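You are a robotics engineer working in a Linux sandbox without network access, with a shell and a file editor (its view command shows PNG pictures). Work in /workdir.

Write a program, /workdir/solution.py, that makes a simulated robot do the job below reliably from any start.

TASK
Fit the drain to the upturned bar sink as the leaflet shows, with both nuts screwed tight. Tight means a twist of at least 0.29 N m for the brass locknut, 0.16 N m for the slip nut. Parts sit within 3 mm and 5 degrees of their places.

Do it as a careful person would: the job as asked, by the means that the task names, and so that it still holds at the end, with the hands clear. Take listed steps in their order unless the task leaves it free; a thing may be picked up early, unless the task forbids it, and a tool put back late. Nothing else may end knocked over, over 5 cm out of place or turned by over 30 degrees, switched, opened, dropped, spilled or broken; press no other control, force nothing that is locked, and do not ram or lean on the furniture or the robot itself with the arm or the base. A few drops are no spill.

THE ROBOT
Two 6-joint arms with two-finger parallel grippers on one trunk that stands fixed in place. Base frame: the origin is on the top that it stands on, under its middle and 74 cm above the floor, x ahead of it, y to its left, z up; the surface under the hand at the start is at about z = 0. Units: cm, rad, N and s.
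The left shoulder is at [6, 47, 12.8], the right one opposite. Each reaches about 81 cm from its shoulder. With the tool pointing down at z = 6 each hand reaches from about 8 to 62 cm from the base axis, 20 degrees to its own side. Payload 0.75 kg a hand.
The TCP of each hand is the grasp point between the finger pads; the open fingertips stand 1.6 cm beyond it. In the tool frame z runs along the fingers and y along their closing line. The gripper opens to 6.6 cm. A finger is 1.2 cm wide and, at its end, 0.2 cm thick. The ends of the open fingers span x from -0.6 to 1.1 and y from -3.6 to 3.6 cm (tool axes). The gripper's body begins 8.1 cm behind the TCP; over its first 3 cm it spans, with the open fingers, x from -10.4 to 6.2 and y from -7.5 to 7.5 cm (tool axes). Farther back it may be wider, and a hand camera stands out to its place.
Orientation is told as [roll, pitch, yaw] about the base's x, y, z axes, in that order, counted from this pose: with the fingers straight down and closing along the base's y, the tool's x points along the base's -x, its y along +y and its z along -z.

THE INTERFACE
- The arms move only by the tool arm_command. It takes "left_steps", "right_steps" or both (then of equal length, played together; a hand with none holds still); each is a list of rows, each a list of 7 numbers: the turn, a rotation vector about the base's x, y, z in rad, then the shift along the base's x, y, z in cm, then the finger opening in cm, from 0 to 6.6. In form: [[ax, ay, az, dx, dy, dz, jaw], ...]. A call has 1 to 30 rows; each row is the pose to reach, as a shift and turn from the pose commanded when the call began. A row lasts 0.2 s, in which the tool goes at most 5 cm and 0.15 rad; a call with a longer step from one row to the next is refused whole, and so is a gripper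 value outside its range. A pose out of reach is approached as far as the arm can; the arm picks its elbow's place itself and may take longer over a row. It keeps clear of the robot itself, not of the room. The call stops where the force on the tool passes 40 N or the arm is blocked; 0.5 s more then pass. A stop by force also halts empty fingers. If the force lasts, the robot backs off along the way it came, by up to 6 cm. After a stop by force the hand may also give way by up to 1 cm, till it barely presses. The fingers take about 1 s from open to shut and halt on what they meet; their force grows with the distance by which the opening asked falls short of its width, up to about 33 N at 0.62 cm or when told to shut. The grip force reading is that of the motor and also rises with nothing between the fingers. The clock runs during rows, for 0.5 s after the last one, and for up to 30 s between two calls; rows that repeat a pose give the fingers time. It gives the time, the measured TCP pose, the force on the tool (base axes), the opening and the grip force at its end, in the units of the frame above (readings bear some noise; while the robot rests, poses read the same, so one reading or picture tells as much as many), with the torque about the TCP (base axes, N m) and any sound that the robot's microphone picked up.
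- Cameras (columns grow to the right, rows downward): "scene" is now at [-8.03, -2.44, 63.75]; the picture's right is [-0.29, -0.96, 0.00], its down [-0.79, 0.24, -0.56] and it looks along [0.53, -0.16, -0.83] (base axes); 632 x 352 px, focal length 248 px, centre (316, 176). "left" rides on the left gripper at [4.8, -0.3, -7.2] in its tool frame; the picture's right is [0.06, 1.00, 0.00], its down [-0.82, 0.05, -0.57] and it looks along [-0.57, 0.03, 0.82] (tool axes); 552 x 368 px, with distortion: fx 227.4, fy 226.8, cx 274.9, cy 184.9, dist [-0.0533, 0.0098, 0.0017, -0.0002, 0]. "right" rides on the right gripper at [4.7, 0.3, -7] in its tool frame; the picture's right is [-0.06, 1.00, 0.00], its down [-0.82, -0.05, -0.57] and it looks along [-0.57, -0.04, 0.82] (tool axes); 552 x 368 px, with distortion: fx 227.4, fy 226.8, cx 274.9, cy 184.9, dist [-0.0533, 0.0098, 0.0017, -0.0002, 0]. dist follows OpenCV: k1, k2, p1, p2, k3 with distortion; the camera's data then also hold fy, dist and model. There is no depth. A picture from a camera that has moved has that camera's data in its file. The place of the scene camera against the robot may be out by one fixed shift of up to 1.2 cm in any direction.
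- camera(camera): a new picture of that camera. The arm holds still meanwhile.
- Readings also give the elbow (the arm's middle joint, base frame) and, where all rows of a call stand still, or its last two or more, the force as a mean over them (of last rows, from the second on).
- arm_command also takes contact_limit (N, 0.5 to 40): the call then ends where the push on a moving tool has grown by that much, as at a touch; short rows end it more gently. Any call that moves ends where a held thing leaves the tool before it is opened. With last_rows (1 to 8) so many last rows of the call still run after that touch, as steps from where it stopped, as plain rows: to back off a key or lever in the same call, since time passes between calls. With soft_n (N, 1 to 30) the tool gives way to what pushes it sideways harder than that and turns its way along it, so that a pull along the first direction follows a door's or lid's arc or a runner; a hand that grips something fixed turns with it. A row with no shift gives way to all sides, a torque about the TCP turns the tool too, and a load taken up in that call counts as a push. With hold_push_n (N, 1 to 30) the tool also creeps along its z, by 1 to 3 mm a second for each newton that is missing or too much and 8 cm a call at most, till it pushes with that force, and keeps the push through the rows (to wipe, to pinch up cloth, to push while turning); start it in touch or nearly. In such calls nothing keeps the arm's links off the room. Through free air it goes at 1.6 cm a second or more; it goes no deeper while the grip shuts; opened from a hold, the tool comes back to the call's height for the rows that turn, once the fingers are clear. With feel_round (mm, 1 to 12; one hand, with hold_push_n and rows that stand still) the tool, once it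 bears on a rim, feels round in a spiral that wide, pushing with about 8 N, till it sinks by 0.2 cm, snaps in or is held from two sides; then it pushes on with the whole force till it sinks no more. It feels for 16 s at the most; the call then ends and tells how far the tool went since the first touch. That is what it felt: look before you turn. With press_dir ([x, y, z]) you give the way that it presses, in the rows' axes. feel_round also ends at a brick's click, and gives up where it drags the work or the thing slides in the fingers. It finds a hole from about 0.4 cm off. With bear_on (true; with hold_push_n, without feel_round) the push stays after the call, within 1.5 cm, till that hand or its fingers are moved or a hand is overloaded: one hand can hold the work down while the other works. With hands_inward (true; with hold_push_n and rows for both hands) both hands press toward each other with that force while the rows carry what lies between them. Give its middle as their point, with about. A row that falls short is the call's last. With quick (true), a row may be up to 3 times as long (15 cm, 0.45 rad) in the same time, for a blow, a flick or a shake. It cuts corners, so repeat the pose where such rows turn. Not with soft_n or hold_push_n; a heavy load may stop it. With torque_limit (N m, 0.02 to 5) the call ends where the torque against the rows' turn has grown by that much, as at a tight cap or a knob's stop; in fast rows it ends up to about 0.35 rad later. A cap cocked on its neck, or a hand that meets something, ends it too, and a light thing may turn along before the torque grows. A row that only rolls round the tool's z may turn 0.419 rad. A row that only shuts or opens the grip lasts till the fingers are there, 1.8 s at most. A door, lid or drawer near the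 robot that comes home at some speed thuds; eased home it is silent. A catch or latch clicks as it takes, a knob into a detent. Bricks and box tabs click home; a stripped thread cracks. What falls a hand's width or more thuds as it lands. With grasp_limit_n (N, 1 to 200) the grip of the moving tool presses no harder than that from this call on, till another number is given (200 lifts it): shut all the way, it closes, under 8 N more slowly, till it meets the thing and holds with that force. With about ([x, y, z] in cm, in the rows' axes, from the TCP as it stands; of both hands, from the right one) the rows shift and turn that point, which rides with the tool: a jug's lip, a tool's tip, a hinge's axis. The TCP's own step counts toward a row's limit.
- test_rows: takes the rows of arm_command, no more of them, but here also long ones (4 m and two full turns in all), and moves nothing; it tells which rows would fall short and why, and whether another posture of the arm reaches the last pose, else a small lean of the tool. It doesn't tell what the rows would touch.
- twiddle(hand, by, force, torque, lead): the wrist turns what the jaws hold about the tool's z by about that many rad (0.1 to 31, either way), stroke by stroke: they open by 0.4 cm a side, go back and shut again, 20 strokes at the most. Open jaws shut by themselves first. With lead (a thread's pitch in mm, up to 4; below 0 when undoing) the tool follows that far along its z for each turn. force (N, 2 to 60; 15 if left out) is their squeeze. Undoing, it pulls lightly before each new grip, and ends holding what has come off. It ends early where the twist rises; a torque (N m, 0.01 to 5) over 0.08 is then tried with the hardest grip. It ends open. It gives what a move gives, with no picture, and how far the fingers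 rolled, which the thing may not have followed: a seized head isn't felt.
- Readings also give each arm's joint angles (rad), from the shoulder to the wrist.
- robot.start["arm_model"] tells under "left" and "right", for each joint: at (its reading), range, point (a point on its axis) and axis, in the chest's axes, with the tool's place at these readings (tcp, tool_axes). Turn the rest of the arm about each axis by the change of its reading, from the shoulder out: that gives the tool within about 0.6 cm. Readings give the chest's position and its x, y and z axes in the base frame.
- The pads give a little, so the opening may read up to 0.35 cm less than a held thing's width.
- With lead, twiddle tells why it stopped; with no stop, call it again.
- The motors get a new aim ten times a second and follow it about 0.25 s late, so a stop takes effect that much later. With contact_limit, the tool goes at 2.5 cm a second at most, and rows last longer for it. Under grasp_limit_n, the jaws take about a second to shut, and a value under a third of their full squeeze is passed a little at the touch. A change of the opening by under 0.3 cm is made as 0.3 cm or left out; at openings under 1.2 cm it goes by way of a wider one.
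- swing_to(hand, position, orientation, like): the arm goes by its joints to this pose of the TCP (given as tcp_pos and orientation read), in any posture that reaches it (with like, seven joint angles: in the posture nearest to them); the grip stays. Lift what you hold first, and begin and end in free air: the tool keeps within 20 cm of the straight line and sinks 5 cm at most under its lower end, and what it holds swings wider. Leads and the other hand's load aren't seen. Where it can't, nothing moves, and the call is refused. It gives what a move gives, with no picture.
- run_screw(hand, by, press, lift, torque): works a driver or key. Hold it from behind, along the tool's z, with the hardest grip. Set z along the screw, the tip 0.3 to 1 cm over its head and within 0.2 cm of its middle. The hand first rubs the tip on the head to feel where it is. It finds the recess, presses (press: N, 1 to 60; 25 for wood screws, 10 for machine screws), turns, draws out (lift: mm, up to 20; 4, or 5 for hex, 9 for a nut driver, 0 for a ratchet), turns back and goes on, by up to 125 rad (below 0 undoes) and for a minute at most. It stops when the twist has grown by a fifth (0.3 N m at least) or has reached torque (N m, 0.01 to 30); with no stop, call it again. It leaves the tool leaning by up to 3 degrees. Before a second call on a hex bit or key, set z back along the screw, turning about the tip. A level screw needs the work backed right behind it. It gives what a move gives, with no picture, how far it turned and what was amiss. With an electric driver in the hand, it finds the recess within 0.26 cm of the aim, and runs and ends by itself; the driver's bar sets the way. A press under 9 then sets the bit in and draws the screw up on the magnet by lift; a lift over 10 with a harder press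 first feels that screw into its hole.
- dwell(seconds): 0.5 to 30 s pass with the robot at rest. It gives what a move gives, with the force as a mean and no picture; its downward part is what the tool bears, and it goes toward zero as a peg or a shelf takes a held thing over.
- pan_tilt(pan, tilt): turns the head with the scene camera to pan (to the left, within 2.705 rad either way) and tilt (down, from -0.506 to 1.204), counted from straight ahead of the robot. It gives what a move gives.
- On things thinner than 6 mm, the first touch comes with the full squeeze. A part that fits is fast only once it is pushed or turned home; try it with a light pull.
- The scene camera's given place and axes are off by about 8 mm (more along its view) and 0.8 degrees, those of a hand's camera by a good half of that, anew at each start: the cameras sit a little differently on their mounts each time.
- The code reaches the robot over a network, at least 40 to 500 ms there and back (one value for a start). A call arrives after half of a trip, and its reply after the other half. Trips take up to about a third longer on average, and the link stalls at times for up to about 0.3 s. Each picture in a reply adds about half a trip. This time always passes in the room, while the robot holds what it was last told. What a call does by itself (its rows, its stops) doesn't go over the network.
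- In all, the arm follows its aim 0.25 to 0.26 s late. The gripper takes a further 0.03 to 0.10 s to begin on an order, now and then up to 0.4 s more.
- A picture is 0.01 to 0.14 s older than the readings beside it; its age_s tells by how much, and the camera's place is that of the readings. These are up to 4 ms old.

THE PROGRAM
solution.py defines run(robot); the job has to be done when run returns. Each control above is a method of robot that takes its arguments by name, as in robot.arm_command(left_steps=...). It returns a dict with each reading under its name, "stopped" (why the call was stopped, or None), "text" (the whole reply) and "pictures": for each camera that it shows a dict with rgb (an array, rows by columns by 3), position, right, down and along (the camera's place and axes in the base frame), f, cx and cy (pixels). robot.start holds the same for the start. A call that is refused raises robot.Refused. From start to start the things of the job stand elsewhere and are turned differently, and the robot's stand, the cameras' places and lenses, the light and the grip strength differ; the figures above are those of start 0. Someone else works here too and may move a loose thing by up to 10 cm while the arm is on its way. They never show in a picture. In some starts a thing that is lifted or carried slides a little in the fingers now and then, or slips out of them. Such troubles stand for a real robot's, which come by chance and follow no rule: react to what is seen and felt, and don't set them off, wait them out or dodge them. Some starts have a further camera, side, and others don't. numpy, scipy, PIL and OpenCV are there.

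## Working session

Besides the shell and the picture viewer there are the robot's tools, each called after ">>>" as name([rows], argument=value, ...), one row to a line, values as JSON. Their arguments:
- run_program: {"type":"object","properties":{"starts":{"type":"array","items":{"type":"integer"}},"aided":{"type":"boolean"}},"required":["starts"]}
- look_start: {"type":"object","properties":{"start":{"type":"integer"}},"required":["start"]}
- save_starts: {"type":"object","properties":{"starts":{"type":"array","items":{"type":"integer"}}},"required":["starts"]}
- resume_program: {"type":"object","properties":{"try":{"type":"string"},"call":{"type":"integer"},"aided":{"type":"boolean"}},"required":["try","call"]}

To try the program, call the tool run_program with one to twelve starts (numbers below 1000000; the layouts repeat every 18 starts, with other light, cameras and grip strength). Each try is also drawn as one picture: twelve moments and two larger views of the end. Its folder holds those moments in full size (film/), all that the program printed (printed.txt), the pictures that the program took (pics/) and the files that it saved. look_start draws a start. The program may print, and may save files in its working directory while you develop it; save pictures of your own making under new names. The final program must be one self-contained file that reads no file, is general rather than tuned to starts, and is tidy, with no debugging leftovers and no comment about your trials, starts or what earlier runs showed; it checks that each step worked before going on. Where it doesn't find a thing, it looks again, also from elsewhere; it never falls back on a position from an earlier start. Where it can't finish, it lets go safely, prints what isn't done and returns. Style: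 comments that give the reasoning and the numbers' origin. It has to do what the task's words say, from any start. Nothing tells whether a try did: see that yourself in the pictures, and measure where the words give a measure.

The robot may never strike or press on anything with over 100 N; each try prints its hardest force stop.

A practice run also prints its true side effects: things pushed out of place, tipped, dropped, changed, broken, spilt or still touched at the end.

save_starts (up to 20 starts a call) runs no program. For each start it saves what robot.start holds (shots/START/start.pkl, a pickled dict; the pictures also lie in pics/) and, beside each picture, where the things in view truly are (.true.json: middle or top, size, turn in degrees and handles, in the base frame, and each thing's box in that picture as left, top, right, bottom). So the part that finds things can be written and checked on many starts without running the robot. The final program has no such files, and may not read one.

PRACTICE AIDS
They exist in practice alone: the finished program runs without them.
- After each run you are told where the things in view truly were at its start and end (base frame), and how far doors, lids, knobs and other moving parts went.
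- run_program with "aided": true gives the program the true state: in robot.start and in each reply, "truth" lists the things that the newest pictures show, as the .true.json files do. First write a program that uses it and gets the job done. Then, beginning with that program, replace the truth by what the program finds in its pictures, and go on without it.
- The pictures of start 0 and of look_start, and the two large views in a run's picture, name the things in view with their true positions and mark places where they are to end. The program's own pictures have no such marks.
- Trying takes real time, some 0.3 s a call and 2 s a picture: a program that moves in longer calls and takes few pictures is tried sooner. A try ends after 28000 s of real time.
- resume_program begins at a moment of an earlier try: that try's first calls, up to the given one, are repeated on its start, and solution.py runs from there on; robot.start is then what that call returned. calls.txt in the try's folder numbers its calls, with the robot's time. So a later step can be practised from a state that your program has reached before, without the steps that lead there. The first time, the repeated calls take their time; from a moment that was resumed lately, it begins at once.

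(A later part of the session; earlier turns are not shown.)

```bash
cd /workdir; cat src/c_world.py src/d_room.py
```

```text
# --------------------------------------------------------------------- world

# How much of an arm's error changes from picture to picture: the joints buzz by an encoder step.
JITTER = np.r_[[6e-4] * 6, [0] * 12, [7e-4] * 3, [0.015] * 3]


class Mark:
    """A shape that stands upright at one place, for as long as nobody moves it."""

    def __init__(self, shape, place, doubt):
        self.shape, self.doubt, self.there = shape, np.array(doubt, float), True
        self.first, self.place = np.array(place, float), np.array(place, float)

    @property
    def frame(self):
        return pose(place=self.place)


class World:
    """All sightings, and the arms' errors and the marks' places that explain them best."""

    def __init__(self, arms):
        self.arms, self.views, self.marks = arms, [], []
        self.start = {arm: np.zeros(len(DOUBT)) for arm in arms}
        self.doubt = {arm: np.diag(DOUBT**2) for arm in arms}
        self.adjust()

    def seat_camera(self, views):
        arm = views[0].arm
        mount = slice(CAM_TURN.start, CAM_SHIFT.stop)
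        self.start[arm][mount], self.doubt[arm][mount, mount] = measure_mount(views)
        arm.error[mount] = self.start[arm][mount]

    def add(self, shape, place, doubt):
        """Note a shape's new place.  Its old mark still serves the older pictures."""
        self.remove(shape)
        self.marks.append(Mark(shape, place, doubt))
        self.spread = block_diag(self.spread, np.diag(np.square(doubt)))
        return self.marks[-1]

    def remove(self, shape):
        for mark in self.marks:
            mark.there &= mark.shape is not shape

    @property
    def things(self):
        return {mark.shape: mark for mark in self.marks if mark.there}

    def motions(self, view):
        """How each of the arm's errors turns and shifts the camera, in base axes."""
        arm, stand = view.arm, view.arm.stand()
        tool, places, axes = arm.chain(arm.true_angles(view.angles))
        tool, places, axes = stand @ tool, carry(stand, places), axes @ stand[:3, :3].T
        camera, own = tool @ arm.mount, tool[:3, :3].T
        turns, shifts = np.zeros((2, len(DOUBT), 3))
        turns[OFFSET], shifts[OFFSET] = axes, np.cross(places, axes)
        levers = arm.levers(view.angles)[:, None]
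        turns[FLEX], shifts[FLEX] = levers * turns[OFFSET], levers * shifts[OFFSET]
        shifts[STAND] = np.eye(3)
        turns[TIP], shifts[TIP] = np.eye(3), np.cross(places[0], np.eye(3))
        turns[CAM_TURN], shifts[CAM_TURN] = own, np.cross(camera[:3, 3], own)
        shifts[CAM_SHIFT] = own
        return camera, turns, shifts

    def slopes(self, view, motions, mark, frame):
        """How a sighting's five numbers change with all the unknowns, and with one picture's jitter."""
        camera, turns, shifts = motions
        tilts = np.cross(Z, turns) @ camera[:3, :3] @ frame[:3, :3]
        own = np.c_[-(np.cross(turns, mark.place + mark.shape.middle) + shifts) @ camera[:3, :3],
                    -tilts[:, 1], tilts[:, 0]].T
        whole = np.zeros((5, len(self.arms) * len(DOUBT) + 3 * len(self.marks)))
        first = self.arms.index(view.arm) * len(DOUBT)
        whole[:, first:first + len(DOUBT)] = own
        first = len(self.arms) * len(DOUBT) + 3 * self.marks.index(mark)
        whole[:3, first:first + 3] = camera[:3, :3].T
        return whole, own * JITTER

    def adjust(self, leniencies=(12, 12)):
        """Least squares; a sighting counts half once its squared error is that many variances."""
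        for leniency in leniencies:
            firmness = np.linalg.inv(block_diag(*[self.doubt[arm] for arm in self.arms],
                                                *[np.diag(mark.doubt**2) for mark in self.marks]))
            pull = firmness @ np.concatenate([arm.error - self.start[arm] for arm in self.arms]
                                             + [mark.place - mark.first for mark in self.marks])
            for view in self.views:
                if not view.sightings:
                    continue
                motions = self.motions(view)
                misses, slopes, jitters, spreads = [], [], [], []
                for mark, sighting in view.sightings.items():
                    miss = difference(sighting.frame, inverse(motions[0]) @ mark.frame, mark.shape)
                    slope, jitter = self.slopes(view, motions, mark, sighting.frame)
                    spread = sighting.spread + jitter @ jitter.T
                    sighting.strain = miss @ np.linalg.solve(spread, miss)
                    misses.append(miss), slopes.append(slope), jitters.append(jitter)
                    spreads.append(sighting.spread + spread * sighting.strain / leniency)
                slopes, jitters = np.vstack(slopes), np.vstack(jitters)
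                weighted = np.linalg.solve(block_diag(*spreads) + jitters @ jitters.T, slopes)
                firmness += slopes.T @ weighted
                pull += weighted.T @ np.concatenate(misses)
            self.spread = np.linalg.inv(firmness)
            steps = np.split(-self.spread @ pull, np.cumsum([len(DOUBT)] * len(self.arms)))
            for arm, step in zip(self.arms, steps):
                arm.error += step
            for mark, step in zip(self.marks, steps[-1].reshape(-1, 3)):
                mark.place += step

    def screen(self, view):
        """Tell a view which things may hide others from it."""
        to_camera = inverse(view.camera)
        view.blockers = [(shape, to_camera @ mark.frame) for shape, mark in self.things.items()]
        view.blockers += [(BOWL, frame) for shape, frame in view.blockers if shape is STRAINER]

    def sight(self, view, mark):
        """Find a mark in a picture, round about where it should show.  Gives a Sighting, or None."""
        motions = self.motions(view)
        guess = inverse(motions[0]) @ mark.frame
        middle = carry(guess, mark.shape.middle)
        if length(middle) > 65 or middle[2] < 0.5 * length(middle):
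            return None
        slope, jitter = self.slopes(view, motions, mark, guess)
        # The arm's model leaves about a millimetre unexplained.
        spread = slope @ self.spread @ slope.T + jitter @ jitter.T + np.diag([0.08**2] * 3 + [0.005**2] * 2)
        reach = min(2.5 * np.sqrt(np.linalg.eigvalsh(spread[:3, :3])[-1]), 2.5)
        sighting = view.find(mark.shape, guess, reach, 0.02 + np.sqrt(spread[3, 3] + spread[4, 4]))
        if sighting is None:
            return None
        miss = difference(sighting.frame, guess, mark.shape)
        return sighting if miss @ np.linalg.solve(spread + sighting.spread, miss) < 40 else None

    def sight_all(self, view):
        view.sightings = {mark: sighting for mark in self.things.values() if (sighting := self.sight(view, mark))}

    def local_place(self, view, mark):
        """A mark's place for work from this picture's pose: what the picture itself shows counts most."""
        if mark not in view.sightings:
            return mark.place.copy()
        sighting, turn = view.sightings[mark], view.camera[:3, :3]
        seen = carry(view.camera @ sighting.frame, mark.shape.middle) - mark.shape.middle
        doubt = np.diag([0.12, 0.12, 0.08])**2
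        return mark.place + doubt @ np.linalg.solve(doubt + turn @ sighting.spread[:3, :3] @ turn.T, seen - mark.place)


# ---------------------------------------------------------------------- room

def block(place, top, rounding, half=(0, 0), yaw=0.0):
    """An upright obstacle: a box with round corners, or with no straight sides a drum."""
    return np.r_[place[:2], top, rounding, half, yaw]


def distance(points, blocks):
    """From each point to the nearest block; below 0 inside one."""
    x, y, top, rounding, long, wide, yaw = np.transpose(blocks)
    dx, dy = points[:, :1] - x, points[:, 1:2] - y
    along = np.abs(dx * np.cos(yaw) + dy * np.sin(yaw)) - long
    across = np.abs(dy * np.cos(yaw) - dx * np.sin(yaw)) - wide

    def beyond(first, second):
        return np.hypot(np.maximum(first, 0), np.maximum(second, 0)) + np.minimum(np.maximum(first, second), 0)
    return beyond(beyond(along, across) - rounding, points[:, 2:] - top).min(1)


def sink_blocks(place, yaw):
    """The rim, the cleats that hold it, and the bowl."""
    return [block(place, 1.2, 1, (12.3, 14), yaw), block(place, 2.5, 0, (5, 17.3), yaw),
            block(place, 11.5, 2, (8.3, 10), yaw)]


def rack_blocks(place, yaw):
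    """The bar on which a ring lies, and its two feet."""
    foot = spin(Z * yaw) @ X * 4.5
    return [block(place, 1.6, 0, (6.7, 1.7), yaw)] + [block(place + side * foot, 1.6, 0, (0.8, 3), yaw) for side in (-1, 1)]


# The arms' feet and turrets, and the foot and pole of the head.
OWN_BLOCKS = [block((6, side * 47), top, radius) for side in (-1, 1) for top, radius in ((1.6, 10.5), (17, 7.2))] \
    + [block((0, 0), 3, 4.8), block((-1, 0), 70, 3)]
# The gripper's body with its camera, as a box with its empty corners cut off.
BODY = np.array([(x, side * y, z) for z in (-8.1, -11.1) for side in (-1, 1)
                 for x, y in ((-10.4, 0), (-10.4, 3.5), (-7, 5.5), (-4, 7.5), (0, 7.5), (4, 7.5), (6.2, 3.5), (6.2, 0))]
                + [(x, y, -6.6) for x in (3, 6.8) for y in (-2.3, 2.3)] + [(x, 0, -8.1) for x in (-7, -3.5, 0)])
TIP_DEPTH = 1.61


def hand_points(opening):
    """Points on the hand's outside, in tool axes.  The fingers thicken from their tips up."""
    return np.array([(x, side * min(opening / 2 + y, 7.5), TIP_DEPTH - up) for up in (0, 1, 2.5, 4.5, 7) for side in (-1, 1)
                     for x in (-0.6 - 0.28 * up, 1.1 + 0.15 * up) for y in (0, 0.3 + 0.43 * up)] + list(BODY))


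def elbow_room(arm, tool, hand, blocks):
    """How near the hand and the forearm (4 cm round their middle line) come to any block."""
    joints = arm.chain(arm.unchain(tool))[1]
    spine = np.vstack([carry(tool, [-13 * Z, -17 * Z]), np.linspace(joints[4], joints[2], 7)])
    return min(distance(carry(tool, hand), blocks).min(), distance(spine, blocks).min() - 4)


def raised(arm, tool, height):
    """The pose lifted to a height, and drawn in or out as far as the arm needs for that."""
    lifted = moved(tool, Z * max(height - tool[2, 3], 0))
    wrist = (carry(lifted, -LINKS[5]) - arm.shoulder) * [1, 1, 0]
    way = wrist / length(wrist) * np.sign(30 - length(wrist))
    choices = [moved(lifted, way * step) for step in range(22)]
    return next((each for each in choices if arm.ease(each) > 0.28), lifted if lifted[2, 3] > tool[2, 3] else tool)


# -------------------------------------------------------------------- grasps

class Task:
    """How a part is held, and where it goes.

    pinch is the point between the pads in the part's axes, and sunk how far the
    fingertips pass it, though never below floor.  entry and seat are the heights
    of the part's underside over the strainer's top: where it starts to slide on,
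    and where it ends.  loose is that height where the fingers let go.
    """

    def __init__(self, shape, pinch, sunk, floor, width, force, entry, seat, loose):
        self.shape, self.pinch, self.sunk, self.floor = shape, np.array(pinch, float), sunk, floor
        self.width, self.force, self.entry, self.seat, self.loose = width, force, entry, seat, loose
        self.by_wall = self.pinch[1] > 0
        self.opening = min(width + 1.4, OPEN)

    def held(self, lean, side, rest):
        """The part's pose in tool axes, for a hand that leans so."""
        turn = heading(0, lean)
        tool = pose(turn, self.pinch * [1, side, 1] - turn @ [PINCH_X, 0, TIP_DEPTH - self.sunk])
        lowest = carry(tool, [(-0.6, 0, TIP_DEPTH), (1, 0, TIP_DEPTH)])[:, 2].min()
        # A hand that would come too low goes back along its fingers.
        short = max(max(self.floor, 0.03 - rest) - lowest, 0)
        return inverse(moved(tool, -turn[:, 2] * short / np.cos(lean)))


PINCH_X = 0.25
TASKS = (Task(GASKET, (0, 5, 0.2), 0.55, -1, 1.2, 12, 0, -8.8, -3.4),
         Task(RING, (0, 5, 0.1), 0.55, -1, 1.2, 12, 0, -8.4, -3.4),
         Task(CUP, (0, 0, 4.7), 0.6, 4.05, 5.7, 20, 0, -8.2, -8.0),
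         Task(LOCKNUT, (0, 0, 0.55), 0.6, 0, 5.95, 20, 0, -3.0, -2.1),
         Task(WASHER, (0, 0, 0.82), 0.35, 0.2, 4.1, 8, 0, -0.7, -0.45),
         Task(TAILPIECE, (0, 0, 4), 1.2, 0, 3.8, 15, 0.95, 0.25, 0.3),
         Task(SLIP_NUT, (0, 0, 0.9), 0.6, 0.1, 5.3, 15, 8.25, -0.85, 0.1))
YAWS = np.arange(-np.pi, np.pi, np.pi / 18)


def tool_for(held, place, yaw):
    """The tool's pose that has a held part upright at a place."""
    return pose(spin(Z * yaw), place) @ inverse(held)


def reach_cost(ease):
    """Near its ends an arm steers badly."""
    return np.inf if ease < 0.17 else 10 * max(0.55 - ease, 0)**2


def best_yaw(arm, held, places):
    """The cost and the yaw with which an arm best brings a held part to all these places."""
    outward = np.arctan2(*(places[0] - arm.shoulder)[1::-1])
    return min((reach_cost(min(arm.ease(tool_for(held, place, outward + yaw)) for place in places)) + 0.1 * yaw**2,
                outward + yaw) for yaw in YAWS[::2])


def backed(tool, height):
    """The pose drawn back along the fingers till their tips are at a height."""
    return moved(tool, tool[:3, 2] * (height - carry(tool, TIP_DEPTH * Z)[2]) / tool[2, 2])


def plan_grasps(arms, task, place, strainer, blocks):
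    """Ways to take a part that also let it be put on, the best first: (cost, arm, held, yaw).

    The sink lies at the edge of both arms' reach, so the hand mostly has to lean
    there; since the part must stay upright, it is picked with that same lean.
    """
    hand, plans = hand_points(task.opening), []
    ends = [strainer + Z * (task.entry + HOVER), strainer + Z * task.loose]
    # Beyond the sink stands the leaflet, leaning back: the hand reaches past a part there as little as it can.
    limit = max(place[0] + 3, strainer[0] + 12)
    for arm in arms:
        # Over the sink, the forearm would pass too near what is already fitted.
        crossing = 3.0 * ((place[1] - strainer[1]) * arm.shoulder[1] < 0)
        for lean in np.arange(-0.3, 0.81, 0.1) if length((place - arm.shoulder)[:2]) < 75 else ():
            for side in (-1, 1) if task.by_wall else (1,):
                held = task.held(lean, side, place[2])
                base = crossing + 3 * lean**2 + best_yaw(arm, held, ends)[0]
                for yaw in YAWS if base < np.inf else ():
                    tool = tool_for(held, place, yaw)
                    cost = base + reach_cost(arm.ease(tool))
                    if cost < np.inf:
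                        points = carry(tool, hand)
                        cost += 0.08 * max((points[:, 0] - 0.3 * points[:, 2]).max() - limit, 0)**2
                        plans.append((cost + 0.03 * arm.unchain(tool)[5]**2, arm, held, yaw))
    ranked = []
    for cost, arm, held, yaw in sorted(plans, key=lambda plan: plan[0]):
        if len(ranked) > 5 and cost > sorted(plan[0] for plan in ranked)[3]:
            break
        grasp = tool_for(held, place, yaw)
        look = backed(grasp, place[2] + task.shape.top + STAND_OFF)
        high = raised(arm, look, strainer[2] + 8)
        tools = [grasp, look, between(look, high, 0.3), between(look, high, 0.6), high]
        room = np.array([elbow_room(arm, tool, hand, blocks) for tool in tools])
        # The hand is steered to a millimetre at the part, but only to a centimetre on its way.
        if room[0] > 0.3 and room[1:].min() > 1 and min(arm.ease(tool) for tool in tools) > 0.15:
            ranked.append((cost + 4 * (np.maximum(1 - room / [3, 4, 4, 4, 4], 0)**2).sum(), arm, held, yaw))
    return sorted(ranked, key=lambda plan: plan[0])


HOVER, STAND_OFF = 2.0, 3.5
```

```bash
cd /workdir; cat src/e_job.py; cat dev/hooks.py dev/mk.sh dev/r1.py dev/r2.py
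```

```text
# ----------------------------------------------------------------------- job

# Poses (x, y, z, azimuth, lean) for the left hand, mirrored for the right: high above
# everything, and turned so that between them they show all of that arm's side.
SURVEY = ((27, 42, 32, 0, 0.1), (27, 44, 28, 1.2, 0.1), (38, 36, 31, 0, 0.3), (42, 16, 32, -0.8, 0.3),
          (28, 12, 33, -1.2, 0.45), (30, 24, 30, -1.2, 0.1), (17, 21, 29, -2.6, 0.1), (17, 33, 29, -1.9, 0.05))
PARK = (25, 45, 33, 0, 0.1)


def station(arm, x, y, z, azimuth, lean):
    sign = np.sign(arm.shoulder[1])
    return pose(heading(sign * azimuth, lean), (x, sign * y, z))


def aimed_at(point, azimuth, lean, away):
    """The tool's pose that shows a point so many cm from the camera, clear of the fingers."""
    turn = heading(azimuth, lean)
    return pose(turn, point - turn @ [4.75 - away * np.sin(0.3), 0, away * np.cos(0.3) - 7.15])


def spots(shape):
    """Where a shape may stand: anywhere on the table within the arms' reach."""
    step = 0.3 if shape is STRAINER else 0.5
    grid = np.mgrid[12:48:step, -24:24:step] if shape is STRAINER else np.mgrid[-8:70:step, -68:68:step]
    return np.c_[grid.reshape(2, -1).T, np.full(grid[0].size, shape.rest)]


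class Job:
    def __init__(self, robot):
        self.robot = robot
        self.arms = [Arm(robot, side) for side in ("left", "right")]
        self.world = World(self.arms)
        self.fixed = list(OWN_BLOCKS)
        self.fitted = []
        self.load = None

    @property
    def strainer(self):
        return self.world.things[STRAINER].place

    # ------------------------------------------------------------- looking

    def snap(self, arm):
        view = View(arm, self.robot.camera(camera=arm.side)["pictures"][arm.side])
        self.world.views.append(view)
        return view

    def look(self, arm):
        """Take a picture, find in it what should be there, and learn from that."""
        for old in self.world.views:
            old.forget()
        view = self.snap(arm)
        view.prepare()
        self.world.screen(view)
        if self.load:
            shape, held = self.load
            view.blockers.append((shape, inverse(arm.mount) @ held))
        self.world.sight_all(view)
        self.world.adjust()
        return view

    def survey(self):
        """Look over the table with both hands; find everything, and calibrate the arms on it."""
        for arm in self.arms:
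            arm.go(station(arm, *PARK))
        for arm in self.arms:
            views = []
            for each in SURVEY:
                arm.go(station(arm, *each))
                views.append(self.snap(arm))
            arm.go(station(arm, *PARK))
            self.world.seat_camera(views)
        views = self.world.views
        for view in views:
            view.prepare()
        for shape in (STRAINER,) + PARTS:
            self.gather(views, shape)
        self.world.adjust((1e4, 1e3, 100, 30, 12, 12))
        for _ in range(2):
            for view in views:
                self.world.screen(view)
                self.world.sight_all(view)
            self.world.adjust((30, 12, 12))
        things = self.world.things
        if STRAINER not in things:
            raise Trouble("the sink's strainer is not to be seen")
        self.fixed += self.footprint(views, self.strainer * [1, 1, 0], sink_blocks, np.arange(12, 21))
        for shape in (GASKET, RING):
            if shape in things:
                self.fixed += self.footprint(views, things[shape].place * [1, 1, 0.8], rack_blocks, (2.2, 3, 3.7, 6.3))

    def gather(self, views, shape):
        """Mark a shape where the pictures agree best; before calibration they differ by up to 5 cm."""
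        others = [mark.place for mark in self.world.things.values()]
        found = [(view, sighting, (view.camera @ sighting.frame)[:3, 3]) for view in views
                 for sighting in view.search(shape, spots(shape))]
        found = [each for each in found if all(length((each[2] - other)[:2]) > 5 for other in others)]

        def near(place):
            return {view: (sighting, at) for view, sighting, at in sorted(found, key=lambda each: each[1].merit)
                    if length((at - place)[:2]) < 5 and sighting.merit > 0.07}
        groups = [near(place) for _, _, place in found]
        best = max(groups, key=lambda group: sum(sighting.merit**2 for sighting, _ in group.values()), default={})
        if sum(sighting.merit**2 for sighting, _ in best.values()) > (0.06 if shape.colour else 0.02):
            place = np.median([at for _, at in best.values()], 0)
            mark = self.world.add(shape, np.r_[place[:2], shape.rest], (10, 10, 0.5 if shape is STRAINER else 0.02))
            for view, (sighting, _) in best.items():
                view.sightings[mark] = sighting

    def footprint(self, views, place, blocks_at, radii):
        """The blocks of a fixture, turned so that they cover just what is not bare table."""
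        points = place + np.vstack([revolve((radius, 0), YAWS) for radius in radii])
        covered = np.zeros(len(points))
        for view in views:
            own = carry(inverse(view.camera), points)
            covered += view.in_sight(own) * (0.5 - sample(view.colours["table"], view.project(own)))
        return max((blocks_at(place, yaw) for yaw in np.arange(0, np.pi, np.pi / 36)),
                   key=lambda blocks: covered @ np.clip(0.5 - distance(points, blocks), 0, 1))

    def study_strainer(self, arm):
        """Close pictures of the strainer from several sides: they calibrate the arm just where it must be exact."""
        outward = np.arctan2(*(self.strainer - arm.shoulder)[1::-1])
        for turn, least, away in ((0.6, 0.5, 15), (0, 0.15, 17), (-0.6, 0.5, 15), (0, 0.85, 15)):
            tools = [aimed_at(self.strainer, outward + turn, lean, away) for lean in np.arange(least, 1.2, 0.05)]
            tool = next((each for each in tools if arm.ease(each) > 0.3), None)
            if tool is not None:
                self.travel(arm, tool)
                self.look(arm)
        mark = self.world.things[STRAINER]
        if sum(mark in view.sightings for view in self.world.views[-4:]) < 2:
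            raise Trouble(f"the {arm.side} hand cannot make out the strainer")

    # -------------------------------------------------------------- moving

    def blocks(self, but=None):
        return self.fixed + [block(mark.place, mark.place[2] + shape.top, shape.radius)
                             for shape, mark in self.world.things.items() if shape is not but]

    def travel(self, arm, goal):
        """Up over everything, across, and down; the other arm makes way first."""
        for other in self.arms:
            if other is not arm and length(other.tool[:3, 3] - station(other, *PARK)[:3, 3]) > 3:
                self.fly(other, station(other, *PARK))
        self.fly(arm, goal)

    def fly(self, arm, goal):
        start = arm.tool_at(arm.aimed)
        hang = 2.0 + (self.load[0].top if self.load else 0) * 0.8
        height = max(each[2] for each in self.blocks() if each[2] < 60) + hang + 3
        if not arm.go(raised(arm, start, height), raised(arm, goal, height), goal):
            raise Mishap(f"the {arm.side} arm was stopped on its way: {arm.reply['stopped']}")

    # ------------------------------------------------------------ handling

    def pick(self, task):
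        shape = task.shape
        mark = self.world.things[shape]
        plans = plan_grasps(self.arms, task, mark.place, self.strainer, self.blocks(but=shape))
        if not plans:
            raise Trouble(f"no hand can take the {shape.name} where it lies")
        _, arm, held, yaw = plans[0]
        above = mark.place[2] + shape.top + STAND_OFF
        arm.jaw = task.opening
        self.travel(arm, backed(tool_for(held, mark.place, yaw), above))
        view = self.look(arm)
        if mark not in view.sightings:
            raise Mishap(f"the {shape.name} is not where it was")
        grasp = tool_for(held, self.world.local_place(view, mark), yaw)
        near = backed(grasp, mark.place[2] + shape.top + 0.7)
        arm.nudge(near)
        arm.settle(near, upward=0.3)
        arm.nudge(grasp)
        miss = arm.settle(grasp, sideways=0.1, upward=0.1)
        width = arm.set_jaw(0, task.force)
        note("grip", shape.name, miss, width, arm.reading("grasp_force"))
        self.world.remove(shape)
        self.load = shape, held
        arm.go(backed(grasp, above), stride=1.5)
        self.check_load(arm, self.look(arm))
        return arm

    def check_load(self, arm, view):
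        """Measure how the part sits in the fingers now."""
        shape, held = self.load
        view.blockers = [each for each in view.blockers if each[0] is not shape]
        sighting = view.find(shape, inverse(arm.mount) @ held, 0.6, 0.12)
        if sighting is None:
            raise Mishap(f"the {shape.name} is not in the hand")
        note("held", difference(held, arm.mount @ sighting.frame, shape), sighting.quality, np.sqrt(np.diag(sighting.spread)))
        self.load = shape, arm.mount @ sighting.frame
        debug_view(view, [(shape, sighting.frame)])

    def put(self, arm, task):
        shape = task.shape
        base = self.world.things[{TAILPIECE: WASHER, SLIP_NUT: TAILPIECE}.get(shape, STRAINER)]

        def over(height):
            return tool_for(self.load[1], np.r_[axis[:2], self.strainer[2] + height], yaw)
        axis = base.place
        _, yaw = best_yaw(arm, self.load[1], [self.strainer + Z * (task.entry + HOVER), self.strainer + Z * task.loose])
        hover = over(task.entry + HOVER)
        aside = 0 if task.by_wall else shape.radius + 2.5
        self.travel(arm, max((moved(hover, hover[:3, 1] * side * aside) for side in (-1, 1)), key=arm.ease))
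        view = self.look(arm)
        self.check_load(arm, view)
        axis = self.world.local_place(view, base)
        note("axis", axis, base.place, base in view.sightings)
        arm.nudge(over(task.entry + HOVER), stride=1.0)
        arm.nudge(over(task.entry + 0.6))
        note("over", arm.settle(over(task.entry + 0.6), upward=0.2))
        top = task.entry + 0.6
        for height in np.linspace(top, task.loose, int(np.ceil((top - task.loose) / 0.8)) + 1)[1:]:
            arm.nudge(over(height))
            miss = arm.settle(over(height), sideways=0.12, upward=0.25, goes=3)
            note("down", height, miss, arm.reading("contact_force"))
            if miss[2] > 0.3:
                break
        debug_view(self.snap(arm), [])
        arm.set_jaw(task.width + 0.6 if task.by_wall else task.opening)
        self.load = None
        self.world.add(shape, np.r_[axis[:2], self.strainer[2] + task.seat], (0.2, 0.2, 0.5))
        tool = arm.tool
        clear = max(self.strainer[2], self.strainer[2] + task.loose + shape.top) + 2
        arm.nudge(moved(tool, Z * (clear - tool[2, 3] + TIP_DEPTH)) if task.by_wall else backed(tool, clear))
        self.inspect(arm, shape)

    def inspect(self, arm, shape):
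        mark = self.world.things[shape]
        outward = np.arctan2(*(self.strainer - arm.shoulder)[1::-1])
        point = mark.place + Z * (shape.top if shape.top > 3 else 0)
        tools = [aimed_at(point, outward, lean, 22 if shape.radius > 5 else 15) for lean in np.arange(0.3, 1.2, 0.05)]
        arm.jaw = OPEN
        arm.go(next(each for each in tools if arm.ease(each) > 0.3))
        view = self.look(arm)
        sighting = view.sightings.get(mark)
        if sighting:
            frame = view.camera @ sighting.frame
            note("seat", shape.name, frame[:3, 3] - self.strainer, frame[:2, 2], sighting.quality)
        debug_view(view, [(m.shape, s.frame) for m, s in view.sightings.items()])

    # ------------------------------------------------------------ screwing

    def screw(self, task, tight):
        """Run a nut down its thread stroke by stroke, and tighten it."""
        shape, mark = task.shape, self.world.things[task.shape]
        axis, lean, sweep = mark.place.copy(), 0.0, 1.5

        def astride(roll, lean, lift=0.0):
            turn = heading(np.arctan2(*(axis - arm.shoulder)[1::-1]) - roll, lean)
            return pose(turn, axis + Z * (0.35 + lift) - turn[:, 2] * TIP_DEPTH)

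        def turn(first, last, step, **options):
            rolls = np.linspace(first, last, int(np.ceil(abs(last - first) / step)) + 1)
            through = arm.play([arm.centred(astride(roll, lean)) for roll in rolls], **options)
            note("turn", first, last, arm.reading("wrist_torque"), arm.reading("contact_force"), arm.tool[:3, 3] - astride(last, lean)[:3, 3], arm.reading("opening"))
            return through
        arm = min(self.arms, key=lambda each: length(each.shoulder - axis) + 0.02 * length(each.tool[:3, 3] - axis))
        while lean < 0.6 and arm.ease(astride(sweep, lean)) < 0.24:
            lean, sweep = lean + 0.05, 1.0
        note("screw", arm.side, lean, arm.ease(astride(sweep, lean)))
        clear = max(each[2] for each in self.blocks() if each[2] < 60) + 2.5
        arm.jaw = OPEN
        self.travel(arm, backed(astride(0, 0.5, 1.6), clear))
        axis = self.world.local_place(self.look(arm), mark)
        for tool in (astride(0, 0.5, 1.6), astride(0, max(lean, 0.15), 1.4), astride(0, lean)):
            arm.nudge(tool)
            note("in", arm.settle(tool, goes=3))
        self.world.remove(shape)
        roll, fast = 0.0, 0.14 if lean else 0.4
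        seat = self.strainer[2] + task.seat
        for stroke in range(40):
            turn(roll, -sweep, fast)
            roll = -sweep
            view = self.snap(arm)
            view.prepare()
            self.world.screen(view)
            sighting = view.find(shape, inverse(view.camera) @ pose(place=axis), 0.3)
            debug_view(view, [(shape, sighting.frame)] if sighting else [])
            view.forget()
            if sighting:
                frame = view.camera @ sighting.frame
                axis[2] = frame[2, 3]
                note("nut", frame[:3, 3] - self.strainer, frame[:2, 2], sighting.quality, sighting.share)
            arm.set_jaw(0, 12)
            free = np.clip((axis[2] - seat - 0.09) / PITCH * 2 * np.pi, 0, 2 * sweep)
            if free > 0.5:
                turn(roll, roll + free, fast)
                roll += free
            if roll < sweep - 0.2:
                arm.set_jaw(0, 25)
                if not turn(roll, sweep, 0.06, torque_limit=0.2):
                    break
                roll = sweep
            axis[2] -= 2 * sweep * PITCH / (2 * np.pi)
            arm.set_jaw(OPEN)
        for k in range(12):
            arm.play([arm.aimed + np.r_[0, 0, 0, 0, 0, 0.02]])
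            note("tight", arm.reading("wrist_torque"), arm.angles[5], arm.tool[:3, 3] - self.strainer, arm.reading("opening"), set(arm.reply) - set(self.robot.start), arm.reply["text"][-150:].replace("\n", " | "))
            if arm.reading("wrist_torque")[2] > tight:
                break
        arm.set_jaw(OPEN)
        self.world.add(shape, axis, (0.1, 0.1, 0.2))
        here = arm.tool
        arm.nudge(moved(here, Z * 1.3) if arm.ease(moved(here, Z * 1.3)) > 0.15 else here)
        arm.nudge(astride(0, max(lean, 0.15), 1.6))
        arm.nudge(astride(0, 0.5, 1.8))
        arm.nudge(backed(astride(0, 0.5, 1.6), clear), stride=1.0)
        self.inspect(arm, shape)


PITCH = 0.18

# ------------------------------------------------------------------ dev hooks
import pickle,time,os,sys,traceback
np.set_printoptions(precision=3,suppress=True,linewidth=200)
T0=time.time(); NPIC=[0]; ROBOT=[None]
def note(*a): print('  [c%d %ds]'%(ROBOT[0].calls,time.time()-T0),*[round(float(x),3) if isinstance(x,(float,np.floating)) else x for x in a],flush=True)
def debug_view(view,items):
    im=cv2.resize(np.clip(255*(np.clip(view.image[:,:,::-1],0,255)/255.)**0.8,0,255).astype(np.uint8),None,fx=2,fy=2,interpolation=cv2.INTER_CUBIC)
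    for shape,fr in items:
        for u in view.project(view.template(shape,fr,5)[0]): cv2.circle(im,tuple(int(a) for a in np.round((u+.5)*2-.5)),1,(0,255,0),-1)
    cv2.imwrite('dbg_%03d.jpg'%ROBOT[0].calls,im[::-1,::-1])
class Counted:
    def __init__(s,r,calls): s.r=r; s.calls=calls; s.start=r.start; s.Refused=r.Refused; s.truth={}; s.seen(r.start)
    def seen(s,reply):
        for t in reply.get('truth') or []: s.truth[t['name']]=t
    def __getattr__(s,n):
        f=getattr(s.r,n)
        def g(**k):
            s.calls+=1; reply=f(**k); s.seen(reply)
            if reply.get('stopped') or 'out of reach' in reply.get('text',''): note('STOPPED',n,reply.get('stopped'),reply['text'][:300].replace('\n',' | '))
            return reply
        return g
NAMED={k:v for k,v in list(globals().items()) if isinstance(v,Shape) or isinstance(v,type) and v.__module__==Shape.__module__}
NAMED.update({'task%d'%i:t for i,t in enumerate(TASKS)})
class P(pickle.Pickler):
    def persistent_id(s,o):
        if o is ROBOT[0]: return 'robot'
        if isinstance(o,(Shape,type,Task)):
            for k,v in NAMED.items():
                if v is o: return k
class U(pickle.Unpickler):
    def persistent_load(s,k): return ROBOT[0] if k=='robot' else NAMED[k]
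def save(job,tag):
    for v in job.world.views: v.forget()
    for a in job.arms: a.reply={k:v for k,v in a.reply.items() if k!='pictures'}
    with open('ck_%s.pkl'%tag,'wb') as f: P(f).dump((job,ROBOT[0].calls))
    note('CHECKPOINT',tag)
def begin(robot,path=None):
    ROBOT[0]=Counted(robot,0)
    if path is None: return Job(ROBOT[0])
    job,ROBOT[0].calls=U(open('/workdir/runs/'+path,'rb')).load()
    return job
def report(job):
    for sh,m in job.world.things.items(): note(sh.name,m.place,sum(m in v.sightings for v in job.world.views))
#!/bin/bash
cd /workdir; cat src/[a-e]_*.py dev/hooks.py $1 > solution.py; python3 -c "import ast;ast.parse(open('solution.py').read())"
def run(robot):
    job=begin(robot)
    job.survey(); report(job); note(np.array(job.fixed)[6:]); save(job,'survey')
    for arm in job.arms[::-1]: job.study_strainer(arm)
    report(job); save(job,'0')
    for k,task in enumerate(TASKS[:4]):
        arm=job.pick(task); save(job,'%dheld'%k); job.put(arm,task); save(job,'%d'%(k+1))
def run(robot):
    job=begin(robot,'010_start6/ck_4.pkl'); robot=job.robot
    job.screw(TASKS[3],0.5); save(job,'4s')
    for k,task in list(enumerate(TASKS))[4:]:
        arm=job.pick(task); save(job,'%dheld'%k); job.put(arm,task); save(job,'%d'%(k+1))
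    job.screw(TASKS[6],0.33); save(job,'7s')
```

```bash
cd /workdir; ls runs; cut -c1-260 runs/014_start6/printed.txt | head -220
```

```text
002_start5
003_start5
004_start5
005_start1
005_start14
006_start14
007_start14
008_start1
008_start8
009_start2
010_start6
011_start6
012_start6
013_start6
014_start6
  [c173 1s] screw right 0.0 0.572
  [c179 13s] in [-0.124  0.058 -0.022]
  [c183 20s] in [-0.005  0.     0.034]
  [c185 23s] in [-0.045  0.01   0.039]
  [c186 26s] turn 0.0 -1.5 [-0.05  0.05 -0.04] [1.8 4.8 1.8] [ 0.115  0.079 -0.023] 6.59
  [c187 29s] nut [-0.013  0.032 -2.31 ] [ 0.01  -0.011] 0.805 0.585
  [c189 36s] turn -1.5 1.5 [-0.11 -0.02  0.1 ] [1.5 2.4 0.9] [-0.115  0.039 -0.065] 6.04
  [c191 40s] turn 1.5 -1.5 [ 0.05  0.   -0.03] [-0.2 -0.4 -1.8] [ 0.097  0.005 -0.195] 6.55
  [c192 42s] nut [-0.018  0.009 -2.362] [ 0.006 -0.008] 0.801 0.557
  [c194 48s] turn -1.5 1.5 [-0.02  0.    0.06] [-0.6  0.7  0.2] [-0.153  0.037 -0.116] 6.04
  [c196 52s] turn 1.5 -1.5 [ 0.02  0.   -0.04] [ 0.   0.7 -0.5] [ 0.048  0.066 -0.145] 6.55
  [c197 54s] nut [-0.009  0.011 -2.452] [ 0.003 -0.008] 0.725 0.541
  [c199 62s] turn -1.5 1.5 [ 0.2  -0.03  0.06] [-1.3 -1.4 -0.3] [-0.121  0.035 -0.163] 5.81
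  [c201 68s] turn 1.5 -1.5 [ 0.05  0.   -0.03] [2.5 3.7 1.4] [ 0.108  0.103 -0.169] 6.59
  [c202 69s] nut [-0.014  0.011 -2.559] [0.003 0.   ] 0.788 0.522
  [c204 76s] turn -1.5 1.5 [0.05 0.04 0.07] [-0.2 -0.7  0.7] [-0.15   0.014 -0.175] 5.85
  [c206 81s] turn 1.5 -1.5 [ 0.03 -0.08 -0.01] [ 0.2 -0.7 -1.1] [ 0.109  0.013 -0.056] 6.55
  [c207 83s] nut [ 0.018  0.022 -2.628] [ 0.004 -0.006] 0.846 0.514
  [c209 92s] turn -1.5 1.5 [ 0.08 -0.04  0.08] [-1.3 -3.4  0.1] [-0.11   0.013 -0.203] 5.81
  [c211 97s] turn 1.5 -1.5 [ 0.    0.01 -0.02] [2.  5.2 1.4] [ 0.121  0.109 -0.33 ] 6.59
  [c212 99s] nut [-0.004  0.021 -2.697] [0.001 0.003] 0.854 0.498
  [c214 108s] turn -1.5 1.5 [0.01 0.02 0.06] [-0.6  0.1  0.4] [-0.149 -0.029 -0.205] 5.89
  [c216 113s] turn 1.5 -1.5 [ 0.02 -0.06  0.01] [-0.6 -1.  -0.3] [ 0.091  0.071 -0.07 ] 6.55
  [c217 115s] nut [-0.012  0.026 -2.806] [ 0.01  -0.012] 0.823 0.5
  [c219 124s] turn -1.5 1.5 [-0.16  0.06  0.06] [-0.1  3.5  3.2] [-0.137  0.012 -0.047] 6.04
  [c221 129s] turn 1.5 -1.5 [ 0.05  0.   -0.01] [2.9 4.4 1.9] [ 0.003  0.081 -0.006] 6.59
  [c222 130s] nut [-0.011  0.033 -2.871] [ 0.003 -0.022] 0.792 0.489
  [c224 137s] turn -1.5 -0.124 [-0.05 -0.01  0.07] [-0.3 -1.3 -0.5] [-0.067 -0.039 -0.051] 6.04
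  [c226 151s] turn -0.124 1.5 [-0.05  0.1   0.11] [1.5 3.4 3.7] [-0.068 -0.021 -0.09 ] 6.04
  [c228 155s] turn 1.5 -1.5 [ 0.03 -0.01 -0.03] [0.9 1.1 0.6] [0.111 0.009 0.024] 6.59
  [c229 157s] nut [-0.012  0.028 -2.96 ] [ 0.003 -0.012] 0.732 0.487
  [c232 180s] STOPPED arm_command stopped in row 26 (right hand): the torque grew by the amount asked; the commanded pose is now the measured one t: 436.3 | left_tcp_pos: [24.01, 45.38, 32.66] | left_orientation: [0.014, -0.036, -0.028] | left_contact_force: [
  [c232 180s] turn -1.5 1.5 [-0.06  0.02 -0.34] [1.  3.2 1.9] [-0.027  0.03  -0.019] 5.73
  [c233 182s] tight [-0.13  0.17 -0.13] -0.135 [-0.002  0.044 -1.016] 5.73 {"right joints allow a turn about the tool's z of"} of: [3.142, -2.793] | chest position: [0.01, -0.02, 12.8] | chest axes: [[1.0, 0.0, 0.0], [0.0, 1.0, 0.0], [0.0, 0.0, 1.0]] | head pa
  [c234 184s] tight [0.1 0.  0.3] -0.125 [-0.012  0.034 -1.018] 5.73 {"right joints allow a turn about the tool's z of"} of: [3.142, -2.793] | chest position: [0.01, -0.02, 12.8] | chest axes: [[1.0, 0.0, 0.0], [0.0, 1.0, 0.0], [0.0, 0.0, 1.0]] | head pan, til
  [c235 186s] tight [0.16 0.03 0.07] -0.1 [-0.012  0.034 -1.017] 5.73 {"right joints allow a turn about the tool's z of"} of: [3.142, -2.967] | chest position: [0.01, -0.02, 12.8] | chest axes: [[1.0, 0.0, 0.0], [0.0, 1.0, 0.0], [0.0, 0.0, 1.0]] | head pan, ti
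  [c236 189s] tight [0.11 0.39 0.09] -0.079 [-0.003  0.043 -1.019] 5.73 {"right joints allow a turn about the tool's z of"} of: [3.142, -2.967] | chest position: [0.01, -0.02, 12.8] | chest axes: [[1.0, 0.0, 0.0], [0.0, 1.0, 0.0], [0.0, 0.0, 1.0]] | head pan, 
  [c237 192s] tight [0.1  0.42 0.1 ] -0.058 [-0.002  0.044 -1.018] 5.73 {"right joints allow a turn about the tool's z of"} of: [2.967, -2.967] | chest position: [0.01, -0.02, 12.8] | chest axes: [[1.0, 0.0, 0.0], [0.0, 1.0, 0.0], [0.0, 0.0, 1.0]] | head pan, 
  [c238 195s] tight [0.11 0.41 0.09] -0.036 [-0.002  0.044 -1.015] 5.73 {"right joints allow a turn about the tool's z of"} of: [2.967, -2.967] | chest position: [0.01, -0.02, 12.8] | chest axes: [[1.0, 0.0, 0.0], [0.0, 1.0, 0.0], [0.0, 0.0, 1.0]] | head pan, 
  [c239 198s] tight [0.09 0.41 0.12] -0.013 [-0.002  0.044 -1.018] 5.73 {"right joints allow a turn about the tool's z of"} of: [2.967, -2.967] | chest position: [0.01, -0.02, 12.8] | chest axes: [[1.0, 0.0, 0.0], [0.0, 1.0, 0.0], [0.0, 0.0, 1.0]] | head pan, 
  [c240 200s] tight [0.13 0.31 0.09] 0.001 [-0.002  0.044 -1.017] 5.73 {"right joints allow a turn about the tool's z of"} of: [2.967, -2.967] | chest position: [0.01, -0.02, 12.8] | chest axes: [[1.0, 0.0, 0.0], [0.0, 1.0, 0.0], [0.0, 0.0, 1.0]] | head pan, t
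  [c241 202s] tight [0.13 0.39 0.11] 0.025 [-0.002  0.044 -1.016] 5.73 {"right joints allow a turn about the tool's z of"} of: [2.967, -2.967] | chest position: [0.01, -0.02, 12.8] | chest axes: [[1.0, 0.0, 0.0], [0.0, 1.0, 0.0], [0.0, 0.0, 1.0]] | head pan, t
  [c242 203s] tight [0.2  0.32 0.1 ] 0.042 [-0.002  0.034 -1.015] 5.73 {"right joints allow a turn about the tool's z of"} of: [2.967, -2.967] | chest position: [0.01, -0.02, 12.8] | chest axes: [[1.0, 0.0, 0.0], [0.0, 1.0, 0.0], [0.0, 0.0, 1.0]] | head pan, t
  [c243 205s] tight [0.1  0.19 0.45] 0.056 [-0.002  0.034 -1.014] 5.73 {"right joints allow a turn about the tool's z of"} of: [2.967, -3.142] | chest position: [0.01, -0.02, 12.8] | chest axes: [[1.0, 0.0, 0.0], [0.0, 1.0, 0.0], [0.0, 0.0, 1.0]] | head pan, t
  [c244 207s] tight [0.07 0.32 0.12] 0.087 [-0.001  0.035 -1.02 ] 5.73 {"right joints allow a turn about the tool's z of"} of: [2.967, -3.142] | chest position: [0.01, -0.02, 12.8] | chest axes: [[1.0, 0.0, 0.0], [0.0, 1.0, 0.0], [0.0, 0.0, 1.0]] | head pan, t
  [c251 219s] seat locknut [ 0.029  0.05  -3.027] [ 0.002 -0.002] 0.871
  [c251 219s] CHECKPOINT 4s
  [c268 250s] grip sealing washer [ 0.219 -0.353  0.28 ] 3.94 5.3
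  [c270 255s] held [ 0.124 -0.022  0.294  0.015 -0.001] 0.923 [0.009 0.01  0.042 0.009 0.009]
  [c270 255s] CHECKPOINT 4held
  [c272 266s] held [ 0.    -0.002  0.02  -0.002 -0.003] 0.932 [0.009 0.01  0.041 0.009 0.009]
  [c272 266s] axis [27.738 -0.386 20.029] [27.752 -0.405 19.974] True
  [c280 285s] over [-0.059 -0.015 -0.046]
  [c281 287s] down 0.075 [0.096 0.039 0.103] [2.9 6.  1.9]
  [c282 289s] down -0.45 [0.103 0.002 0.147] [2.3 5.7 2.1]
  [c287 297s] seat sealing washer [-0.026  0.035 -0.672] [ 0.001 -0.002] 0.888
  [c287 297s] CHECKPOINT 5
  [c304 324s] grip tailpiece [0.05  0.323 0.182] 3.71 12.3
  [c306 331s] held [ 0.358 -0.002  0.099  0.002  0.008] 0.624 [0.01  0.009 0.039 0.007 0.008]
  [c306 331s] CHECKPOINT 5held
  [c308 346s] held [ 0.038 -0.003 -0.007 -0.001  0.006] 0.734 [0.009 0.009 0.037 0.007 0.008]
  [c308 346s] axis [27.761 -0.372 19.236] [27.737 -0.371 19.254] True
  [c316 366s] over [-0.015  0.277  0.63 ]
  [c318 370s] down 0.925 [-0.028  0.06   0.039] [2.9 5.2 2.3]
  [c320 375s] down 0.3 [ 0.08  -0.082 -0.069] [-2.  -4.5 -0.3]
  [c325 388s] seat tailpiece [ 0.133 -0.031  0.33 ] [-0.002 -0.004] 0.911
  [c325 388s] CHECKPOINT 6
  [c339 417s] grip slip nut [ 0.056 -0.072 -0.027] 5.54 12.7
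  [c341 421s] held [ 0.102 -0.006 -0.012  0.     0.004] 0.817 [0.009 0.009 0.029 0.006 0.006]
  [c341 421s] CHECKPOINT 6held
  [c343 433s] held [ 0.008  0.001  0.002 -0.     0.001] 0.858 [0.009 0.009 0.029 0.006 0.006]
  [c343 433s] axis [27.814 -0.416 20.279] [27.85  -0.408 20.255] True
  [c350 450s] over [-0.008  0.011  0.005]
  [c354 457s] down 8.055 [-0.007  0.077 -0.045] [-0.7  3.  -2.1]
  [c358 465s] down 7.259 [-0.086  0.005  0.224] [ 0.2 -0.6 -1.8]
  [c359 468s] down 6.464 [-0.06  -0.059  0.109] [ 2.8 -5.3  2.1]
  [c360 473s] down 5.668 [-0.051 -0.063 -0.064] [ 3.5 -6.2  2.8]
  [c363 483s] down 4.873 [-0.039  0.061 -0.128] [-0.1  0.8 -2.2]
  [c365 489s] down 4.077 [ 0.052 -0.08  -0.017] [ 2.7 -4.5  1.8]
  [c366 491s] down 3.282 [ 0.059 -0.102  0.054] [ 1.9 -5.3  1.9]
  [c367 494s] down 2.486 [ 0.003 -0.032  0.147] [ 2.6 -3.4  1.3]
  [c370 503s] down 1.691 [-0.007  0.014  0.183] [-2.5  3.8 -1.9]
  [c372 508s] down 0.895 [0.109 0.009 0.009] [ 0.4 -0.8  1.9]
  [c373 510s] down 0.1 [-0.071 -0.045 -0.139] [ 0.5 -0.2  6.2]
  [c378 518s] seat slip nut [-0.011 -0.005 -0.059] [ 0.003 -0.005] 0.863
  [c378 519s] CHECKPOINT 7
  [c378 519s] screw left 0.0 0.282
  [c384 530s] in [0.071 0.004 0.013]
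  [c388 535s] in [ 0.088  0.026 -0.101]
  [c389 536s] in [-0.031  0.007  0.112]
  [c390 539s] turn 0.0 -1.5 [ 0.05  0.02 -0.02] [-0.3  0.   1.3] [-0.024  0.01   0.338] 6.59
  [c391 541s] nut [ 0.029 -0.031 -0.064] [-0.004  0.007] 0.815 0.493
  [c393 547s] turn -1.5 1.5 [0.17 0.07 0.11] [ 0.1 -2.4  4.1] [-0.114 -0.022  0.097] 5.54
  [c395 553s] turn 1.5 -1.5 [ 0.04  0.05 -0.05] [-1.2  2.4 -1.1] [-0.134  0.07   0.43 ] 6.59
  [c396 554s] nut [ 0.009 -0.033 -0.175] [-0.001  0.003] 0.866 0.494
  [c398 562s] turn -1.5 1.5 [0.11 0.09 0.08] [ 0.8 -1.5 -0.3] [ 0.001 -0.017  0.309] 5.26
  [c400 566s] turn 1.5 -1.5 [ 0.06 -0.01 -0.03] [-0.5  1.6 -0.8] [-0.04   0.056  0.317] 6.55
  [c401 567s] nut [-0.002 -0.044 -0.26 ] [0.    0.005] 0.888 0.489
  [c403 574s] turn -1.5 1.5 [0.16 0.05 0.1 ] [ 0.7 -2.3  2.7] [-0.131 -0.016  0.214] 5.19
  [c405 578s] turn 1.5 -1.5 [-0.02 -0.05 -0.03] [-1.9  4.2 -1.7] [-0.12   0.077  0.357] 6.55
  [c406 579s] nut [ 0.025 -0.033 -0.393] [-0.001  0.007] 0.856 0.484
  [c408 587s] turn -1.5 1.5 [0.16 0.1  0.08] [ 1.7 -1.9  7.2] [-0.116  0.092  0.214] 5.26
  [c410 590s] turn 1.5 -1.5 [ 0.01 -0.03 -0.01] [-3.1  5.  -2.5] [-0.09   0.046  0.403] 6.55
  [c411 592s] nut [-0.    -0.029 -0.48 ] [-0.001  0.002] 0.886 0.484
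  [c413 599s] turn -1.5 1.5 [0.03 0.   0.06] [-1.8  0.5 -0.8] [-0.067 -0.019  0.158] 5.5
  [c415 603s] turn 1.5 -1.5 [-0.02 -0.04 -0.01] [-0.7  1.1  0.3] [-0.038 -0.037  0.226] 6.59
  [c416 604s] nut [ 0.028 -0.02  -0.608] [-0.006  0.006] 0.864 0.482
  [c418 610s] turn -1.5 1.5 [0.21 0.15 0.09] [ 0.7 -2.   2. ] [-0.066  0.001  0.159] 5.54
  [c420 614s] turn 1.5 -1.5 [0.04 0.01 0.  ] [-1.1  3.  -0.5] [-0.017  0.024  0.389] 6.59
  [c421 616s] nut [-0.002 -0.035 -0.697] [-0.002  0.003] 0.886 0.482
  [c423 624s] STOPPED arm_command stopped in row 7 (left hand): the arm was blocked; the commanded pose is now the measured one t: 744.1 | left_tcp_pos: [28.55, 1.04, 21.4] | left_orientation: [0.005, 0.049, -0.885] | left_contact_force: [-1.0, 1.1, 0.1] | lef
  [c423 624s] turn -1.5 0.713 [ 0.03 -0.02  0.73] [-1.   1.1  0.1] [ 0.145 -0.221 -0.073] 5.3
Traceback (most recent call last):
  File "solution.py", line 192, in play
    self.reply = self.robot.arm_command(**{self.side + "_steps": self.rows(part)}, **options)
                 ~~~~~~~~~~~~~~~~~~~~~~^^^^^^^^^^^^^^^^^^^^^^^^^^^^^^^^^^^^^^^^^^^^^^^^^^^^^^
  File "solution.py", line 1338, in g
    s.calls+=1; reply=f(**k); s.seen(reply)
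                      ~^^^^^
Refused: row 1 steps farther than a row can; nothing moved

During handling of the above exception, another exception occurred:

Traceback (most recent call last):
  File "solution.py", line 1369, in run
    job.screw(TASKS[6],0.33); save(job,'7s')
    ~~~~~~~~~^^^^^^^^^^^^^^^
  File "solution.py", line 1299, in screw
    if not turn(roll, sweep, 0.06, torque_limit=0.2):
           ~~~~^^^^^^^^^^^^^^^^^^^^^^^^^^^^^^^^^^^^^
  File "solution.py", line 1262, in turn
    through = arm.play([arm.centred(astride(roll, lean)) for roll in rolls], **options)
  File "solution.py", line 197, in play
    return self.play([a + (b - a) * k / 3 for a, b in zip(rest, rest[1:]) for k in (1, 2, 3)], False, **options)
           ~~~~~~~~~^^^^^^^^^^^^^^^^^^^^^^^^^^^^^^^^^^^^^^^^^^^^^^^^^^^^^^^^^^^^^^^^^^^^^^^^^^^^^^^^^^^^^^^^^^^^
  File "solution.py", line 192, in play
    self.reply = self.robot.arm_command(**{self.side + "_steps": self.rows(part)}, **options)
                 ~~~~~~~~~~~~~~~~~~~~~~^^^^^^^^^^^^^^^^^^^^^^^^^^^^^^^^^^^^^^^^^^^^^^^^^^^^^^
  File "solution.py", line 1338, in g
    s.calls+=1; reply=f(**k); s.seen(reply)
                      ~^^^^^
Refused: row 1 steps farther than a row can; nothing moved
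```

```bash
cd /workdir; ls runs/014_start6 | head -80; tail -5 runs/014_start6/calls.txt | cut -c1-400; ls start0 start0/pics
```

```text
calls.txt
ck_4held.pkl
ck_4s.pkl
ck_5.pkl
ck_5held.pkl
ck_6.pkl
ck_6held.pkl
ck_7.pkl
dbg_187.jpg
dbg_192.jpg
dbg_197.jpg
dbg_202.jpg
dbg_207.jpg
dbg_212.jpg
dbg_217.jpg
dbg_222.jpg
dbg_229.jpg
dbg_251.jpg
dbg_270.jpg
dbg_272.jpg
dbg_283.jpg
dbg_287.jpg
dbg_306.jpg
dbg_308.jpg
dbg_321.jpg
dbg_325.jpg
dbg_341.jpg
dbg_343.jpg
dbg_374.jpg
dbg_378.jpg
dbg_391.jpg
dbg_396.jpg
dbg_401.jpg
dbg_406.jpg
dbg_411.jpg
dbg_416.jpg
dbg_421.jpg
film
film.png
pics
printed.txt
solution.py
420 739.2 s arm_command
421 739.5 s camera
422 742.0 s arm_command
423 744.1 s arm_command
424 745.3 s arm_command
start0:
pics

start0/pics:
000_left.json
000_left.png
000_right.json
000_right.png
000_scene.json
000_scene.png
```

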